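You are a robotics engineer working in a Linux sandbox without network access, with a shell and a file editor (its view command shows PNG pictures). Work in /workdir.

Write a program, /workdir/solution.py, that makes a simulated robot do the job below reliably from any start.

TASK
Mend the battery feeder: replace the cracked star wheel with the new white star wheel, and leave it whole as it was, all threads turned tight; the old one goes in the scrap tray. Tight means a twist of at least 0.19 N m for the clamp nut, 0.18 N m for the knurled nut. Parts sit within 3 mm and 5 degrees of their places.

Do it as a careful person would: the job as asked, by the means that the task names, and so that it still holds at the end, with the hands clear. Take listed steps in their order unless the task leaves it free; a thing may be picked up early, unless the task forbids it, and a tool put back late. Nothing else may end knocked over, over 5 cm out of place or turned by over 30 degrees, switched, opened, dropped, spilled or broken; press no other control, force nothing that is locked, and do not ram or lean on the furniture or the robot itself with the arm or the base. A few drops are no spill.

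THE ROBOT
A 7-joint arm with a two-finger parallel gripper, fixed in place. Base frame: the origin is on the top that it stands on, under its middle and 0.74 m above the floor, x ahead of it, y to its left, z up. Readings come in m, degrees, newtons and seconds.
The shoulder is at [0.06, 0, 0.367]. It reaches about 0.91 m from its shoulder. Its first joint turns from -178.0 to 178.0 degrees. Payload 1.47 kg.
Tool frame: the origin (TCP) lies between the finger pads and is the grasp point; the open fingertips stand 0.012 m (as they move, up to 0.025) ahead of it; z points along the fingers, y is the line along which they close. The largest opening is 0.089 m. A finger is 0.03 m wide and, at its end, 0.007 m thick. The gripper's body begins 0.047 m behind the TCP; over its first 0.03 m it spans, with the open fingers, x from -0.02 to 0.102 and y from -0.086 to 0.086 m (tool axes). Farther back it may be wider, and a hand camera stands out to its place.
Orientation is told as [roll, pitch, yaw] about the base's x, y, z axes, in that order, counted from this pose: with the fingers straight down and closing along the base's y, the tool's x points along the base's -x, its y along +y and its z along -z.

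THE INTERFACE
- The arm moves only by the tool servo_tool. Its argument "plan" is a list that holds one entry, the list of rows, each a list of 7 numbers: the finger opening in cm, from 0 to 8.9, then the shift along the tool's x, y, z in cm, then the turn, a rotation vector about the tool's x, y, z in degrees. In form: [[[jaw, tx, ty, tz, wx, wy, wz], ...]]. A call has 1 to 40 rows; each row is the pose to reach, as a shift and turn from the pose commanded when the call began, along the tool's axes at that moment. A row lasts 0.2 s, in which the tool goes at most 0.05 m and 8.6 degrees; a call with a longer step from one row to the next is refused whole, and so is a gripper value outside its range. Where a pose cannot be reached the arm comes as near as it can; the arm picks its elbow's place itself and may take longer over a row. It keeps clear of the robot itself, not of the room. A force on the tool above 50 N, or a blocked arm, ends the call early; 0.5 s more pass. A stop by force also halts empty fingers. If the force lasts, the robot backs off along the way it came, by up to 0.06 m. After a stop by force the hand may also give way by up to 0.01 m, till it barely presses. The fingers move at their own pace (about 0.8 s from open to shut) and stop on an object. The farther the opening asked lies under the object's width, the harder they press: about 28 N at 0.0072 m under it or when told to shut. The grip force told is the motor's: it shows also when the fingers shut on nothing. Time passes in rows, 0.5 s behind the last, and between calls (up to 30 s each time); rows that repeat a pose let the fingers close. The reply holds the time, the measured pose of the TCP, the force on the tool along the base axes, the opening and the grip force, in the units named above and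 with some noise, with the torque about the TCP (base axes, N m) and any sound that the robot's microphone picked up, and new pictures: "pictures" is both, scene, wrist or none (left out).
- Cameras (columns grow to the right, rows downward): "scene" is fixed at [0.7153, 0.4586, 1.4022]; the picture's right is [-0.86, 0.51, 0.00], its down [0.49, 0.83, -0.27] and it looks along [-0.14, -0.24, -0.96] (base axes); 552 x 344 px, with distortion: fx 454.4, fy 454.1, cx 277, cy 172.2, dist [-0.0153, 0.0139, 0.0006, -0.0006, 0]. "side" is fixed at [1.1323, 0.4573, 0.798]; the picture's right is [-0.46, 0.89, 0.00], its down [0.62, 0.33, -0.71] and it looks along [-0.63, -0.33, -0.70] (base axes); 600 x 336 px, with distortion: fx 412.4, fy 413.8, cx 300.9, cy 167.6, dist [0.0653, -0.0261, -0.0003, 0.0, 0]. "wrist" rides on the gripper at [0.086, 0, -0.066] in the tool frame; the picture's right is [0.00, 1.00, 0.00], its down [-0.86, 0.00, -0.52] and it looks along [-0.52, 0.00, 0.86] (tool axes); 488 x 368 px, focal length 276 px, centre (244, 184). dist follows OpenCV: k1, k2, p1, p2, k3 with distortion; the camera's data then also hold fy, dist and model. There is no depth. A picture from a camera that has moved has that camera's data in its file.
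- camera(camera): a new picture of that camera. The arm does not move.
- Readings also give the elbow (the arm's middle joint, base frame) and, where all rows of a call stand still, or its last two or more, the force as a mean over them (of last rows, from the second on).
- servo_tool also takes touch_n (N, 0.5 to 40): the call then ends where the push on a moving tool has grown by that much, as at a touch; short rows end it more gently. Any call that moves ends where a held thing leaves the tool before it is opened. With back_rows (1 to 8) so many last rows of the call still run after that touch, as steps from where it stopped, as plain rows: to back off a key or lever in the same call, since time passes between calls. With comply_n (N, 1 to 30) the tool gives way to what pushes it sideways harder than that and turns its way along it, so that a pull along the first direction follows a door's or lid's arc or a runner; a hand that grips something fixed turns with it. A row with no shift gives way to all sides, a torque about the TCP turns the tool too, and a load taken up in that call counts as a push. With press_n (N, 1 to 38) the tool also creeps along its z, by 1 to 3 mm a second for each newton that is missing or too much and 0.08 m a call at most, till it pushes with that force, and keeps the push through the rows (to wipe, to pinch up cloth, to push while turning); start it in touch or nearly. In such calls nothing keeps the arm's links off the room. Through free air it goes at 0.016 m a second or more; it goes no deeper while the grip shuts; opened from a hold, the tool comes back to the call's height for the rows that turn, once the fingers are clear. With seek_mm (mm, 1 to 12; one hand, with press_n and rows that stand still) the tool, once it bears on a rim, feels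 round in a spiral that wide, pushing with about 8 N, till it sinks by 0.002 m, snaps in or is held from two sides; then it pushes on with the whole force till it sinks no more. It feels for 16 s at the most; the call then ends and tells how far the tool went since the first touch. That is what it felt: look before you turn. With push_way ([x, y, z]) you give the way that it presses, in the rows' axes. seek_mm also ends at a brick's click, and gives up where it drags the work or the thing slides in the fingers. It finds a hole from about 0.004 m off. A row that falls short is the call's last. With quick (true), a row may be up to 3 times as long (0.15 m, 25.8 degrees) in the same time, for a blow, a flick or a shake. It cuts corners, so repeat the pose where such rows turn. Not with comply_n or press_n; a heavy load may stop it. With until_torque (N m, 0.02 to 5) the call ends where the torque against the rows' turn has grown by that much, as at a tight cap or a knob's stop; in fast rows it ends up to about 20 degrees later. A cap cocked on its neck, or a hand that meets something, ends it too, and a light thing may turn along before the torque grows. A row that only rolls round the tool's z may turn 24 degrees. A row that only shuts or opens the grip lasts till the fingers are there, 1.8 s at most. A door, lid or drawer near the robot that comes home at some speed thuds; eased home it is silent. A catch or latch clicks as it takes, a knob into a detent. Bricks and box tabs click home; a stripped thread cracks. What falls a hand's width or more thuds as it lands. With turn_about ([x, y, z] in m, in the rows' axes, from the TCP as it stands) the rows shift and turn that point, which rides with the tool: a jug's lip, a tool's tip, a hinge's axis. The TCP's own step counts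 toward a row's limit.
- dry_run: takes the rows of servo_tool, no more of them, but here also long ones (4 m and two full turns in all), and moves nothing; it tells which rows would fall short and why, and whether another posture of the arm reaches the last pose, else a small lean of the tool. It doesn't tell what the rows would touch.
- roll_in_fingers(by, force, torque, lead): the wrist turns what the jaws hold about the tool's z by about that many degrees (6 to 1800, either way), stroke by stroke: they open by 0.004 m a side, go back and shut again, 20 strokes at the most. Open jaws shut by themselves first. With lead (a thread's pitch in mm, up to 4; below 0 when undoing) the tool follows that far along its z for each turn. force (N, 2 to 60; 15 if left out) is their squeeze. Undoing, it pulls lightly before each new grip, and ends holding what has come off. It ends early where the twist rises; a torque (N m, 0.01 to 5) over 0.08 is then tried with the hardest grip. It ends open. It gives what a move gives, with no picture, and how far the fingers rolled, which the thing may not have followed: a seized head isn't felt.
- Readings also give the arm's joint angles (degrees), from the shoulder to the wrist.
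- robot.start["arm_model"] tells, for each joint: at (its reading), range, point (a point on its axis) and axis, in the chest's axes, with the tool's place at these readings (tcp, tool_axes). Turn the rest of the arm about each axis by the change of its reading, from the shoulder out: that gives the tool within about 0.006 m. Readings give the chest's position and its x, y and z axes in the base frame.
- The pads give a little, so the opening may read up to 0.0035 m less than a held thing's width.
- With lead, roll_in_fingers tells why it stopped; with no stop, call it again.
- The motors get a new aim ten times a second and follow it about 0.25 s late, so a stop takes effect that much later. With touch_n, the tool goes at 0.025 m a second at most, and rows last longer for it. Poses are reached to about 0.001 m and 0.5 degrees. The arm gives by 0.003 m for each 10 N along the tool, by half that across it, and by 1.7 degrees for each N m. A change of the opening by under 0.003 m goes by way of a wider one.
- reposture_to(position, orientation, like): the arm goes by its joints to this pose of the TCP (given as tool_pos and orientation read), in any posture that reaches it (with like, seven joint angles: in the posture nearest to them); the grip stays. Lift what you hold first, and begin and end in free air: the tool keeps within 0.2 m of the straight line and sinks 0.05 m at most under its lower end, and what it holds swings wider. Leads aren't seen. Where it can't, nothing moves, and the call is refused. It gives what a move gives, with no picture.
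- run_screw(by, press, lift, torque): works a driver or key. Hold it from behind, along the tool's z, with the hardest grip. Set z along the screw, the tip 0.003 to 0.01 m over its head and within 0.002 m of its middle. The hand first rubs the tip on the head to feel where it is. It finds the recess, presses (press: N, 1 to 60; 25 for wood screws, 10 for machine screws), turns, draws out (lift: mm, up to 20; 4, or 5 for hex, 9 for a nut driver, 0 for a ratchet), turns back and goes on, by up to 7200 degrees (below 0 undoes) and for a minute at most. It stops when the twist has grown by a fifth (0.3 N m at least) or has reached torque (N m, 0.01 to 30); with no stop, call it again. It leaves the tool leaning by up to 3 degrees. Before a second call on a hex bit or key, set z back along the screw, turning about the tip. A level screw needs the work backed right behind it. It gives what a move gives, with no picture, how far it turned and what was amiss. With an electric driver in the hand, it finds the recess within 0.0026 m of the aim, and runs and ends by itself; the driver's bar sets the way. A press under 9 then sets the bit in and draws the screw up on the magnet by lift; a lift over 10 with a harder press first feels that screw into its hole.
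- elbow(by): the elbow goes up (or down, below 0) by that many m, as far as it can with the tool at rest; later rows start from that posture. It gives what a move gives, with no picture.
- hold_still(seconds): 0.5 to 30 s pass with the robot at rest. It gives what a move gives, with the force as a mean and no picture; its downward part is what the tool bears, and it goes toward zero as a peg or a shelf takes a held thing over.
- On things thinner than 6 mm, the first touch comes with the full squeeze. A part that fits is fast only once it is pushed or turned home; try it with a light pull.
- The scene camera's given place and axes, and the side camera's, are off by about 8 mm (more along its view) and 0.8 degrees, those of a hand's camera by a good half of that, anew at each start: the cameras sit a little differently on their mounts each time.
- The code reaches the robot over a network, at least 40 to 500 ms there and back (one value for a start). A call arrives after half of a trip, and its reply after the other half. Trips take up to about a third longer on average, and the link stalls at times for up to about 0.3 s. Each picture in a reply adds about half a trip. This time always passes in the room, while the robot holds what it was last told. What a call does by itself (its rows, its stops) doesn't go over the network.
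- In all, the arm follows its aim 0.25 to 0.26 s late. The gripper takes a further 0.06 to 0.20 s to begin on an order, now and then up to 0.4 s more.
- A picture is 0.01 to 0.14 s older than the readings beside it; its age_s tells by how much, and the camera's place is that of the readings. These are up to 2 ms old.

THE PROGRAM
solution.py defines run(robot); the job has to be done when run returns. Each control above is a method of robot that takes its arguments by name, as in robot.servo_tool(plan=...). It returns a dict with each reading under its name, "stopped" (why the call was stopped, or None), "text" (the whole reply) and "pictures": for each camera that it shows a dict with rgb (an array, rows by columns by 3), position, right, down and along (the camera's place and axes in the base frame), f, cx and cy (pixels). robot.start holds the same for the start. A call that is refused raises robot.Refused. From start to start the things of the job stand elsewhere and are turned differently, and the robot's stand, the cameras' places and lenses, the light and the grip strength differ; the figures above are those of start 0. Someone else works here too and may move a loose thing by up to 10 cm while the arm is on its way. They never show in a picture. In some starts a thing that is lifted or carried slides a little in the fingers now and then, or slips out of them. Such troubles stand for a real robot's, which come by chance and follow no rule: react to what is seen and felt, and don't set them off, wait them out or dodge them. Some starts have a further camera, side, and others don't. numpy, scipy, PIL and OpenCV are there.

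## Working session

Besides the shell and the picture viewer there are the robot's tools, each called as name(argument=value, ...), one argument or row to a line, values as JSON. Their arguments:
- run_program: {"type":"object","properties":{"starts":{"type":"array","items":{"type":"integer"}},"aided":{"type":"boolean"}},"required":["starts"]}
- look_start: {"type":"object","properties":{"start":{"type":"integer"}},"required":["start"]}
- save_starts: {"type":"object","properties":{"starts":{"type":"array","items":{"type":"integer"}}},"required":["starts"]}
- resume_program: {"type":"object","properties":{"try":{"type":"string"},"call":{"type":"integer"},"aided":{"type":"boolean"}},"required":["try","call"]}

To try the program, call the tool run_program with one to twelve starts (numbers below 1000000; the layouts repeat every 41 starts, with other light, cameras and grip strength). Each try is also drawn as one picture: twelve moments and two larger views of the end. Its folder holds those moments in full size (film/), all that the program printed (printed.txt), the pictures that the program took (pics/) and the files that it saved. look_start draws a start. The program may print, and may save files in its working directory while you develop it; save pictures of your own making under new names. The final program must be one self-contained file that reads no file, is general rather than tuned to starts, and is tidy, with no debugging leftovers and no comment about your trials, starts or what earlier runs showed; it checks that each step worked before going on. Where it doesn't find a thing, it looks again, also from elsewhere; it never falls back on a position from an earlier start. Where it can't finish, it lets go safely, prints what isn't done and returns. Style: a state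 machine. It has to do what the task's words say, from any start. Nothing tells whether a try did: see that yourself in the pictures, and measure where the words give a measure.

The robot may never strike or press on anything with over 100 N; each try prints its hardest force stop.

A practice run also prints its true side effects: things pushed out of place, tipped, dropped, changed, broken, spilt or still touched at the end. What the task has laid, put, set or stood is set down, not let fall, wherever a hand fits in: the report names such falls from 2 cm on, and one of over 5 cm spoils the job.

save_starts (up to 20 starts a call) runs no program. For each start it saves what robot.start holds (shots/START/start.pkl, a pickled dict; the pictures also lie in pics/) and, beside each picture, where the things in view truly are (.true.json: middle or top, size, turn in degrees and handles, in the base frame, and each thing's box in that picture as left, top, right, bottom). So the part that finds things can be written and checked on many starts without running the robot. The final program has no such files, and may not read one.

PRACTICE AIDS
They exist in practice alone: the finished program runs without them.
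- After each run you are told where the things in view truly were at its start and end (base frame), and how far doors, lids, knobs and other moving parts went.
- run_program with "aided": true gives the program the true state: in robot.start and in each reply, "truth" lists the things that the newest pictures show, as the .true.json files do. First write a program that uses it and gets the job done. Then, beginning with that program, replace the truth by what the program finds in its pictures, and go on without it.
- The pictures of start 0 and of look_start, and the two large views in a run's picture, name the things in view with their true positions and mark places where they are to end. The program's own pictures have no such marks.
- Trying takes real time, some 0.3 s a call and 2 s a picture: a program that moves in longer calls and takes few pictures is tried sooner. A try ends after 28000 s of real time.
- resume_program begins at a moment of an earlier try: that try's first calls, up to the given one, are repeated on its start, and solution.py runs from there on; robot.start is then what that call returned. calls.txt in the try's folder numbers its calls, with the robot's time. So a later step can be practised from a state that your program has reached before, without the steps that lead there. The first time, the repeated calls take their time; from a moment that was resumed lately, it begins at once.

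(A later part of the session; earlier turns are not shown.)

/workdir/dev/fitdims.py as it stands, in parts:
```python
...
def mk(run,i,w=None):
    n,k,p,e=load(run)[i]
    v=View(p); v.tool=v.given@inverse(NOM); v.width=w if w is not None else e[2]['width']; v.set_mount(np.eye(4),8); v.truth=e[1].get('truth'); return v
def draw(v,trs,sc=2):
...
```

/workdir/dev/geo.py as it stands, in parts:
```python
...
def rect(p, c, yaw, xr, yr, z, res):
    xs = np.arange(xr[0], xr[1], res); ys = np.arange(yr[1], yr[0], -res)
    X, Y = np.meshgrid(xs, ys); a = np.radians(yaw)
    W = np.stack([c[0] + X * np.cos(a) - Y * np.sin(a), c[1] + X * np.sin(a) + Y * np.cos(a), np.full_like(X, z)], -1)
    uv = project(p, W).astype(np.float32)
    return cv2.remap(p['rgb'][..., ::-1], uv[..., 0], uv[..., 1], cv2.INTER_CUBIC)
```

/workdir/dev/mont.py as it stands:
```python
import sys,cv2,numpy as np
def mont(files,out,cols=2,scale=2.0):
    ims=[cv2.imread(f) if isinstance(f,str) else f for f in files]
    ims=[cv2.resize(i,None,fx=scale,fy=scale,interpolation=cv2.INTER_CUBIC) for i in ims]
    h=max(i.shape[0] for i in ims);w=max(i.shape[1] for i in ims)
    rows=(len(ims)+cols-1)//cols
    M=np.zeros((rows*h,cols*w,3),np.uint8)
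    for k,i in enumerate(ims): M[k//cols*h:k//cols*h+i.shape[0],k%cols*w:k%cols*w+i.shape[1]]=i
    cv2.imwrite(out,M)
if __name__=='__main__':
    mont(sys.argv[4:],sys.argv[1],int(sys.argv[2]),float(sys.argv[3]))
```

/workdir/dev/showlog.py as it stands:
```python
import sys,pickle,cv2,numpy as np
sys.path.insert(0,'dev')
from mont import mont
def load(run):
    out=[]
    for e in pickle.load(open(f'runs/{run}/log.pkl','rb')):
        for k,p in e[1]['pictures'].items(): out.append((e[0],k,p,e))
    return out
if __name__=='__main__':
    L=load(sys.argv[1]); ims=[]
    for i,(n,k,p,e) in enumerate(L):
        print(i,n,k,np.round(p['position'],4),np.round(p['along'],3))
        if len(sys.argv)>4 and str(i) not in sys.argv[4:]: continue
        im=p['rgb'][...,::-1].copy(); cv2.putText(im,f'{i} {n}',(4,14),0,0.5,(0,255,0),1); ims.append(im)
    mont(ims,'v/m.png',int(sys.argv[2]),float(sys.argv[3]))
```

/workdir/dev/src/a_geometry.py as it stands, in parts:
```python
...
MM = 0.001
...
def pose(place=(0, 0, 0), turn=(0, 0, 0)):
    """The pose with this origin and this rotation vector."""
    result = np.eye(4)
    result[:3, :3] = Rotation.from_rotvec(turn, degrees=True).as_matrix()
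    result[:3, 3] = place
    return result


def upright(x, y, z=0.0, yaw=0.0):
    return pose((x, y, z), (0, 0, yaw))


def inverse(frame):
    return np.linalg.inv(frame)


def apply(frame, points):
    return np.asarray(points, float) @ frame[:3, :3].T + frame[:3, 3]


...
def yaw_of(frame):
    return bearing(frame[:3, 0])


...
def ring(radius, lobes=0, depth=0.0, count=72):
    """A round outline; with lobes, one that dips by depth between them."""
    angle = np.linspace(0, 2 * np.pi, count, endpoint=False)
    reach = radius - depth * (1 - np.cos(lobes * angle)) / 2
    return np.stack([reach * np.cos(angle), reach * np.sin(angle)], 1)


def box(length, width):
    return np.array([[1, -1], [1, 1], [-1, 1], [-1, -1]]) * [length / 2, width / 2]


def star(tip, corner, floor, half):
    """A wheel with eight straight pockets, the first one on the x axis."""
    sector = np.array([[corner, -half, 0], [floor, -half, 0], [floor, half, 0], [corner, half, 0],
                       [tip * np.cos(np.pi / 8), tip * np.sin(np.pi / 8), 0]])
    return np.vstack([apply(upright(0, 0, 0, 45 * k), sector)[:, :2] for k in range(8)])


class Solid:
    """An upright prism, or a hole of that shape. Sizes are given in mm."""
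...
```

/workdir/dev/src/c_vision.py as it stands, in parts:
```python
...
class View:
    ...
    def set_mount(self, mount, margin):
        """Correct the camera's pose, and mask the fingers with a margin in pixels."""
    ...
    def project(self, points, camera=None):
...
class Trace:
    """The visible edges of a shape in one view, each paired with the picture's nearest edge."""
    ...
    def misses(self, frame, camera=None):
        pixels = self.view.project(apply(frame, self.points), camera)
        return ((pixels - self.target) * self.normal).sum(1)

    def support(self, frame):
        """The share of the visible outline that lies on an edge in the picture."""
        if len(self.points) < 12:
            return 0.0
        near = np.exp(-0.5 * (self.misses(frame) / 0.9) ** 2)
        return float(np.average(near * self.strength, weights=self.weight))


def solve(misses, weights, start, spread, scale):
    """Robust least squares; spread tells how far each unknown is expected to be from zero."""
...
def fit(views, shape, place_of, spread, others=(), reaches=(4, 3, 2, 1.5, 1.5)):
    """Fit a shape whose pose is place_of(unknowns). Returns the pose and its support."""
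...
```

```bash
cd /workdir; cat > dev/fit3.py <<'E'
import sys; sys.path.insert(0,'dev')
from fitdims import *
D0=dict(pl=250,pw=150,ph=12,sx=112,sy=62,sr=4.6,sh=17.5,tip=65,cor=62.45,flo=48,half=13.8,th=8,hub=18,sq=12.5,bl=236,bw=48,bt=10)
def shapes(d):
    plate=[Solid(box(d['pl'],d['pw']),0,d['ph'],step=3.1)]+[Solid(ring(d['sr'],count=16),d['ph'],d['sh'],(a*d['sx'],b*d['sy'])) for a in(-1,1) for b in(-1,1)]+[Solid(ring(8),12,115,(a*102,0),traced=False) for a in (-1,1)]
    wheel=[Solid(star(d['tip'],d['cor'],d['flo'],d['half']),0,d['th']),Solid(ring(d['hub'],count=48),d['th'],22),Solid(box(d['sq'],d['sq']),0,22,hole=True)]
    return dict(plate=plate,wheel=wheel,bar=[Solid(box(d['bl'],d['bw']),0,d['bt'],step=3)],nut=[Solid(ring(14),0,19,traced=False)],top=[Solid(ring(21),0,33,traced=False)])
Fd=upright(.5,.13,0,180)
full=[('plate',Fd),('wheel',Fd@upright(0,0,.020)),('wheel',Fd@upright(0,0,.058)),('bar',Fd@upright(0,0,.115)),('nut',Fd@upright(.102,0,.125)),('nut',Fd@upright(-.102,0,.125)),('top',Fd@upright(0,0,.08)),('wheel',upright(.256,.161,0,179))]
V=[(mk('003_start0',i,.0889),full) for i in range(7)]
V+=[(mk('009_start0',i),full[:3]+full[6:]) for i in (3,6)]+[(mk('009_start0',12),full[:2]),(mk('010_start0',0),full[:2]),(mk('010_start0',3),full[:1]),(mk('010_start0',4),full[:1])]
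keys=list(D0); K=len(keys); nv=len(V)
lens=np.array(eval(sys.argv[1]))+1e-7; pv=float(sys.argv[2])+1e-5
x=np.zeros(9+K+5+3*nv); x[:6]=[2.1e-3,1.4e-3,-8e-3,.16,-.12,.47]
spread=np.array([.02]*3+[2]*3+[.002,.002,2]+[1]*K+list(lens)+[.001*pv]*3*nv)
def setup(v,i,y):
    L=y[9+K:]; v.focal=np.array([275.9,275.9])*(1+L[0]); v.distortion=[L[1],L[2],0,0,0]; v.centre=np.array([243.5,183.5])+L[3:5]
    return pose(L[5+3*i:8+3*i])@v.given@pose(y[:3],y[3:6])
for reach in (4,3,2,1.5,1.5):
    d={k:D0[k]+x[9+j] for j,k in enumerate(keys)}; S=shapes(d)
    Sd={k:shapes({**d,k:d[k]+1e-3}) for k in keys}; T=[]
    for i,(v,items) in enumerate(V):
        v.camera=setup(v,i,x)
        for j,(n,F) in enumerate(items):
            if n in('nut','top'): continue
            W=(j==len(items)-1 and n=='wheel' and F[2,3]==0)
            Fw=F@upright(x[6],x[7],0,x[8]) if W else F
            t=Trace(v,S[n],Fw,[(S[m],G) for l,(m,G) in enumerate(items) if l!=j],reach)
            if not len(t.points): continue
            allp=lambda s: np.vstack([np.c_[q.points,np.full(len(q.points),z)] for q in s if q.traced for z in (q.top,q.foot)])
            A=allp(S[n]); idx=np.argmin(((t.points[:,None]-A[None])**2).sum(2),1)
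            dP=np.stack([((allp(Sd[k][n])-A)[idx]/1e-3 if len(allp(Sd[k][n]))==len(A) else 0*t.points) for k in keys],-1)
            T.append((t,F,W,dP,t.points.copy(),n,Fw,i))
    x0=x.copy()
    def mis(y):
        out=[]; C=[setup(v,i,y) for i,(v,_) in enumerate(V)]
        for t,F,W,dP,P,n,_,i in T:
            t.points=P+dP@(y[9:9+K]-x0[9:9+K]); out.append(t.misses(F@upright(y[6],y[7],0,y[8]) if W else F,C[i])); t.points=P
        return np.concatenate(out)
    x=solve(mis,np.concatenate([t[0].weight*t[0].strength for t in T]),x,spread,.6*reach); r=mis(x)
print(np.round(x[:3]*1000,2),np.round(x[3:6],3),'med',np.round(np.median(abs(r)),3),np.round(x[6:9],4),'lens',np.round(x[9+K:14+K],4))
print({k:float(round(D0[k]+x[9+j],2)) for j,k in enumerate(keys)})
if pv>.01: print(np.round(x[14+K:].reshape(-1,3).T*1000,2))
E
python3 dev/fit3.py "[.05,.05,0,0,0]" 0 & python3 dev/fit3.py "[.05,.05,.05,5,5]" 0; wait;  python3 dev/fit3.py "[.05,.05,.05,5,5]" 0.3 & python3 dev/fit3.py "[0,0,0,0,0]" 0.3; wait
```

```text
[ 2.27  1.52 -8.48] [ 0.2   -0.153  0.459] med 0.297 [-9.000e-04 -1.000e-04  2.978e-01] lens [ 0.0015  0.0078 -0.      0.      0.    ]
{'pl': 248.79, 'pw': 149.21, 'ph': 13.0, 'sx': 111.88, 'sy': 61.84, 'sr': 4.56, 'sh': 17.82, 'tip': 64.86, 'cor': 62.31, 'flo': 48.0, 'half': 13.81, 'th': 7.81, 'hub': 17.67, 'sq': 12.34, 'bl': 235.38, 'bw': 47.78, 'bt': 9.59}
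[ 2.25  1.55 -8.1 ] [0.088 0.148 0.443] med 0.289 [-0.0009 -0.      0.3301] lens [-4.000e-04  1.200e-02 -1.260e-02  1.630e+00  6.011e-01]
{'pl': 248.78, 'pw': 149.16, 'ph': 13.05, 'sx': 111.93, 'sy': 61.85, 'sr': 4.58, 'sh': 17.82, 'tip': 64.82, 'cor': 62.28, 'flo': 47.97, 'half': 13.81, 'th': 7.82, 'hub': 17.67, 'sq': 12.35, 'bl': 235.43, 'bw': 47.86, 'bt': 9.72}
[ 1.91  1.19 -7.71] [0.046 0.011 0.411] med 0.188 [-7.000e-04  3.000e-04  3.048e-01] lens [-0.0017  0.0084 -0.0077  0.457   0.6096]
{'pl': 249.22, 'pw': 149.4, 'ph': 12.57, 'sx': 112.09, 'sy': 61.95, 'sr': 4.61, 'sh': 17.38, 'tip': 64.9, 'cor': 62.37, 'flo': 48.02, 'half': 13.78, 'th': 7.34, 'hub': 17.6, 'sq': 12.58, 'bl': 235.7, 'bw': 48.06, 'bt': 9.36}
[[-0.03 -0.05  0.15 -0.38  0.29  0.01  0.18  0.26  0.1   0.11  0.4  -0.09
   0.12]
 [-0.47 -0.29 -0.25 -0.37 -0.39 -0.01  0.16 -0.08  0.15 -0.12 -0.3   0.05
   0.02]
 [ 0.47 -0.45  0.2   0.31  0.02 -0.19 -0.41 -0.03  0.04 -0.09  0.06 -0.11
  -0.18]]
[ 1.75  0.96 -7.78] [ 0.115 -0.038  0.417] med 0.195 [-5.000e-04  3.000e-04  3.148e-01] lens [-0.  0.  0.  0.  0.]
{'pl': 249.34, 'pw': 149.38, 'ph': 12.59, 'sx': 112.11, 'sy': 62.0, 'sr': 4.63, 'sh': 17.42, 'tip': 64.89, 'cor': 62.35, 'flo': 48.0, 'half': 13.78, 'th': 7.34, 'hub': 17.58, 'sq': 12.62, 'bl': 235.78, 'bw': 48.05, 'bt': 9.34}
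[[-0.09 -0.17  0.11 -0.43  0.21 -0.03  0.15  0.31  0.14  0.15  0.49 -0.03
   0.13]
 [-0.6  -0.25 -0.3  -0.37 -0.35  0.03  0.19 -0.16  0.07 -0.18 -0.4  -0.03
   0.01]
 [ 0.41 -0.41  0.31  0.39 -0.05 -0.21 -0.4  -0.04  0.03 -0.09  0.02 -0.13
  -0.15]]
```

```bash
cd /workdir; cat > dev/fit4.py <<'E'
import sys; sys.path.insert(0,'dev')
from fitdims import *
M=pose(np.array([1.75,.96,-7.78])*MM,[.115,-.038,.417])
P=dict(
 nut=(dict(r=14,d=1,f=6,t=19),lambda d:[Solid(ring(d['r'],18,d['d'],108),d['f'],d['t'])],'knurled nut',20,[('005_start0',1,None),('005_start0',3,None),('009_start0',2,.05),('010_start0',4,.05),('005_start0',0,'h'),('005_start0',2,'h')]),
 knob=(dict(r=18,d=3.5,f=8,t=22),lambda d:[Solid(ring(d['r'],6,d['d']),d['f'],d['t'])],'clamp nut',60,[('009_start0',2,None),('009_start0',5,None),('009_start0',1,'h'),('009_start0',0,'h')]),
 disc=(dict(r=21,f=0,t=10,h=4.5),lambda d:[Solid(ring(d['r']),d['f'],d['t']),Solid(ring(d['h'],count=24),0,d['t'],hole=True)],'clamp disc',1,[('009_start0',5,None),('009_start0',4,'h'),('009_start0',3,None)]),
 spacer=(dict(r=19,f=0,t=16,h=9),lambda d:[Solid(ring(d['r']),d['f'],d['t']),Solid(ring(d['h'],count=36),0,d['t'],hole=True)],'spacer',1,[('009_start0',11,None),('009_start0',10,'h'),('010_start0',3,None)]))
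from scipy.optimize import minimize
ims=[]
for name,(D0,mkS,tn,per,L) in P.items():
    obs=[]
    for run,i,w in L:
        try: v=mk(run,i)
        except IndexError: v=mk(run,i,.0275 if w=='h' else .05)
        v.set_mount(M,2)
        if name=='spacer':
            c=v.tool[:3,3].copy(); c[2]=c[2]-.026 if w=='h' else 0
            if run=='010_start0': c[:2]=obs[0][1][:2,3]
        else:
            ts=[t for t in v.truth if t['name']==tn]; t=min(ts,key=lambda t:np.linalg.norm(np.array(t['centre'])-v.tool[:3,3])); c=np.array(t['centre']); c[2]-=t['size'][2]/2
            if c[2]<.003:c[2]=0
        best=max((fit([v],mkS(D0),lambda y:upright(c[0]+y[0],c[1]+y[1],c[2],a+y[2]),[.003,.003,5]) for a in np.arange(0,per,per/4 if per>1 else 1)),key=lambda r:r[1])
        obs.append((v,best[0],w=='h'))
    keys=list(D0); K=len(keys); x=np.zeros(K+4*len(obs)); spread=np.array([1.5]*K+sum([[.002,.002,.001 if o[2] else .0002,5] for o in obs],[]))
    fr=lambda y,i: obs[i][1]@upright(*y[K+4*i:K+4*i+4])
    allp=lambda s: np.vstack([np.c_[q.points,np.full(len(q.points),z)] for q in s for z in (q.top,q.foot)])
    for reach in (4,3,2,1.5,1.5):
        d={k:D0[k]+x[j] for j,k in enumerate(keys)}; S=mkS(d); A=allp(S); T=[]
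        for i,o in enumerate(obs):
            t=Trace(o[0],S,fr(x,i),[],reach); idx=np.argmin(((t.points[:,None]-A[None])**2).sum(2),1)
            T.append((t,np.stack([(allp(mkS({**d,k:d[k]+1e-3}))-A)[idx]/1e-3 for k in keys],-1),t.points.copy()))
        x0=x.copy()
        def mis(y):
            out=[]
            for i,(t,dP,Pp) in enumerate(T):
                t.points=Pp+dP@(y[:K]-x0[:K]); out.append(t.misses(fr(y,i))); t.points=Pp
            return np.concatenate(out)
        x=solve(mis,np.concatenate([t[0].weight*t[0].strength for t in T]),x,spread,.6*reach)
    print(name,{k:float(round(D0[k]+x[j],2)) for j,k in enumerate(keys)},np.round(np.median(abs(mis(x))),2))
    for i,o in enumerate(obs):
        F=fr(x,i); print('   ',np.round(F[:3,3],4),round(yaw_of(F)),round(T[i][0].support(F),2),'in tool',np.round((inverse(o[0].tool)@F)[:3,3]*1000,1))
        im=draw(o[0],[(T[i][0],F)],4); u=(o[0].project(apply(F,[0,0,.01]))*4).astype(int); im=cv2.copyMakeBorder(im,220,220,220,220,0); ims.append(im[u[1]:u[1]+440,u[0]:u[0]+440])
mont(ims,'v/m.png',4,1.0)
E
python3 dev/fit4.py
```

```text
nut {'r': 13.92, 'd': 0.63, 'f': 8.03, 't': 18.21} 0.11
    [0.3983 0.2799 0.    ] 1 0.9 in tool [-1.7 -3.  76.6]
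    [0.4604 0.2812 0.    ] 0 0.92 in tool [ 1.7  3.4 74.9]
    [0.3982 0.2796 0.    ] 2 0.87 in tool [-19.3  69.4  78.6]
    [0.4614 0.2811 0.    ] -2 0.91 in tool [ 70.8 -38.  109.3]
    [0.4001 0.1273 0.1726] 1 0.71 in tool [-1.2 -0.5 28.6]
    [0.6023 0.1311 0.1707] 11 0.82 in tool [-0.  -0.2 29.1]
knob {'r': 18.59, 'd': 3.69, 'f': 9.16, 't': 21.28} 0.12
    [0.33   0.2986 0.    ] 51 0.91 in tool [-0.4  1.3 78.6]
    [ 0.3299  0.2986 -0.    ] 51 0.91 in tool [-2.1 69.7 72.7]
    [0.4997 0.129  0.1505] 52 0.95 in tool [-1.3 -0.2 28.7]
    [0.5002 0.1298 0.1026] 21 0.95 in tool [-1.3 -0.1 28.5]
disc {'r': 20.96, 'f': 0.83, 't': 9.63, 'h': 4.63} 0.2
    [ 0.2611  0.3005 -0.    ] 0 0.83 in tool [-0.1  0.9 72.7]
    [0.5007 0.1303 0.1576] 0 0.79 in tool [-0.2 -0.2 25. ]
    [0.4997 0.1303 0.0801] 0 0.87 in tool [ 1.1  0.8 59.6]
spacer {'r': 18.81, 'f': 1.28, 't': 15.65, 'h': 8.52} 0.17
    [ 0.4998 -0.0094  0.    ] 0 0.83 in tool [ 0.9 -1.7 75.4]
    [0.4987 0.1319 0.1754] 0 0.79 in tool [ 0.3 -0.2 25.7]
    [ 0.5001 -0.0084 -0.    ] 0 0.93 in tool [-143.    -2.4  128.9]
```

View /workdir/v/m.png

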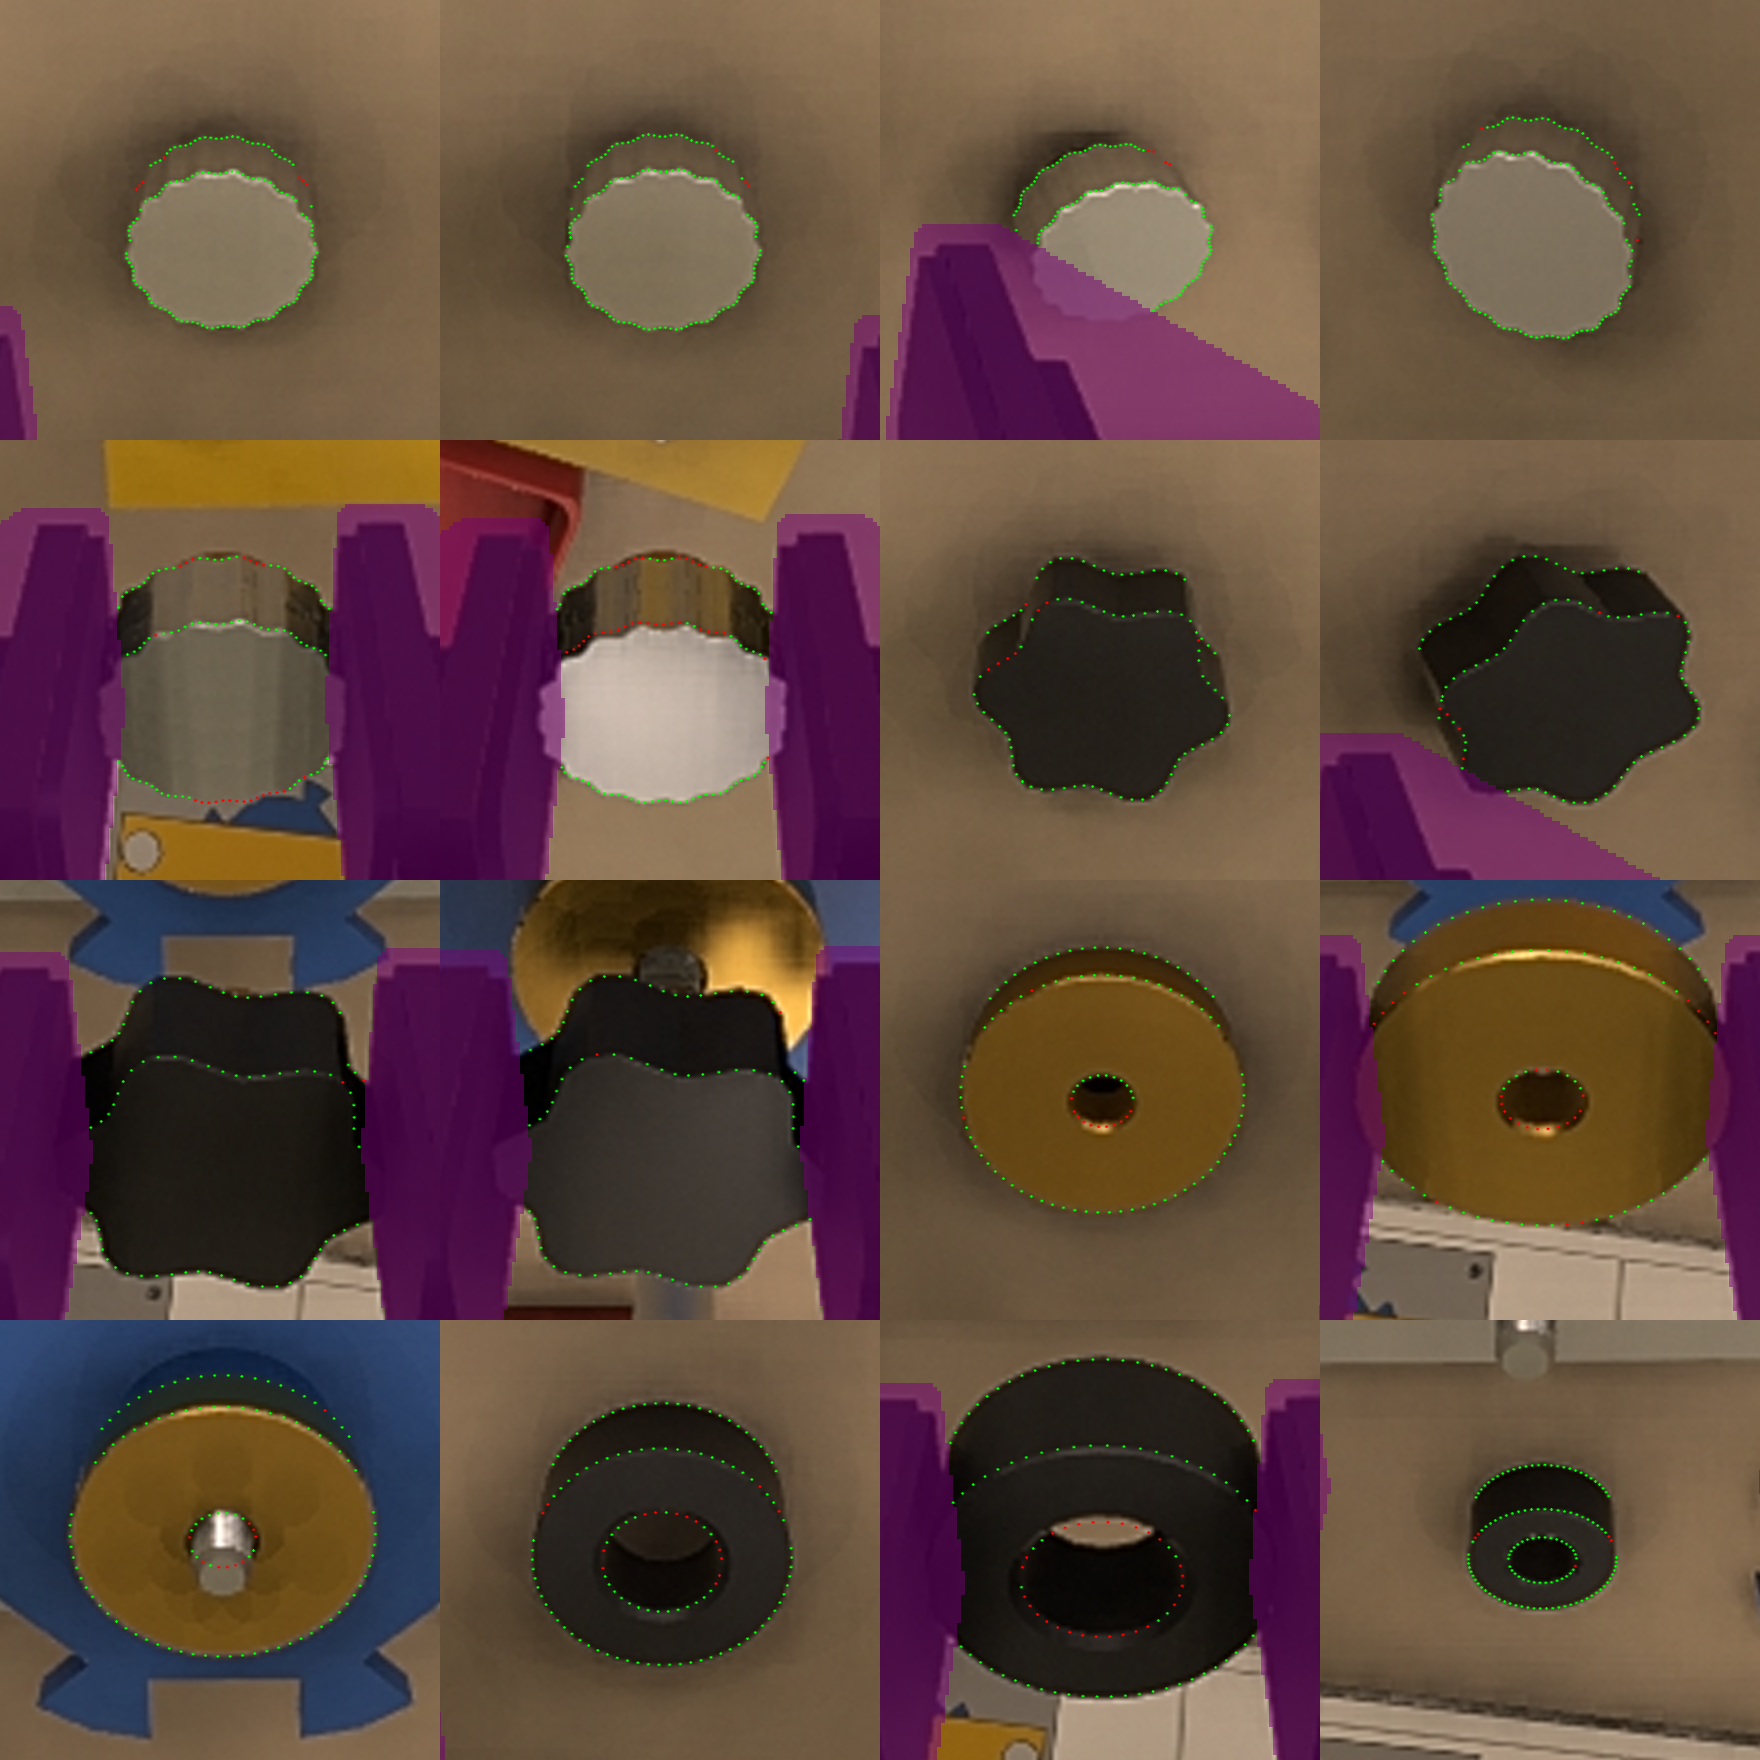

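```bash
cd /workdir; python3 - <<'E'
import sys,pickle,numpy as np,cv2
sys.path.insert(0,'dev')
from geo import *
from mont import mont
ims=[]
for i in (0,1,5,7,10,11,13,16,18,25,28,35):
    s=pickle.load(open(f'shots/{i}/start.pkl','rb'))
    im=rect(s['pictures']['scene'],(0,0),0,(-.35,.35),(-.35,.35),0.09,0.002)
    im=(255*(im/255.)**.6).astype(np.uint8)
    for k in range(-3,4):
        cv2.line(im,(175+50*k,0),(175+50*k,350),(0,200,0),1); cv2.line(im,(0,175+50*k),(350,175+50*k),(0,200,0),1)
    ims.append(im)
mont(ims,'v/m.png',4,1.0)
E
```

```text
(no output)
```

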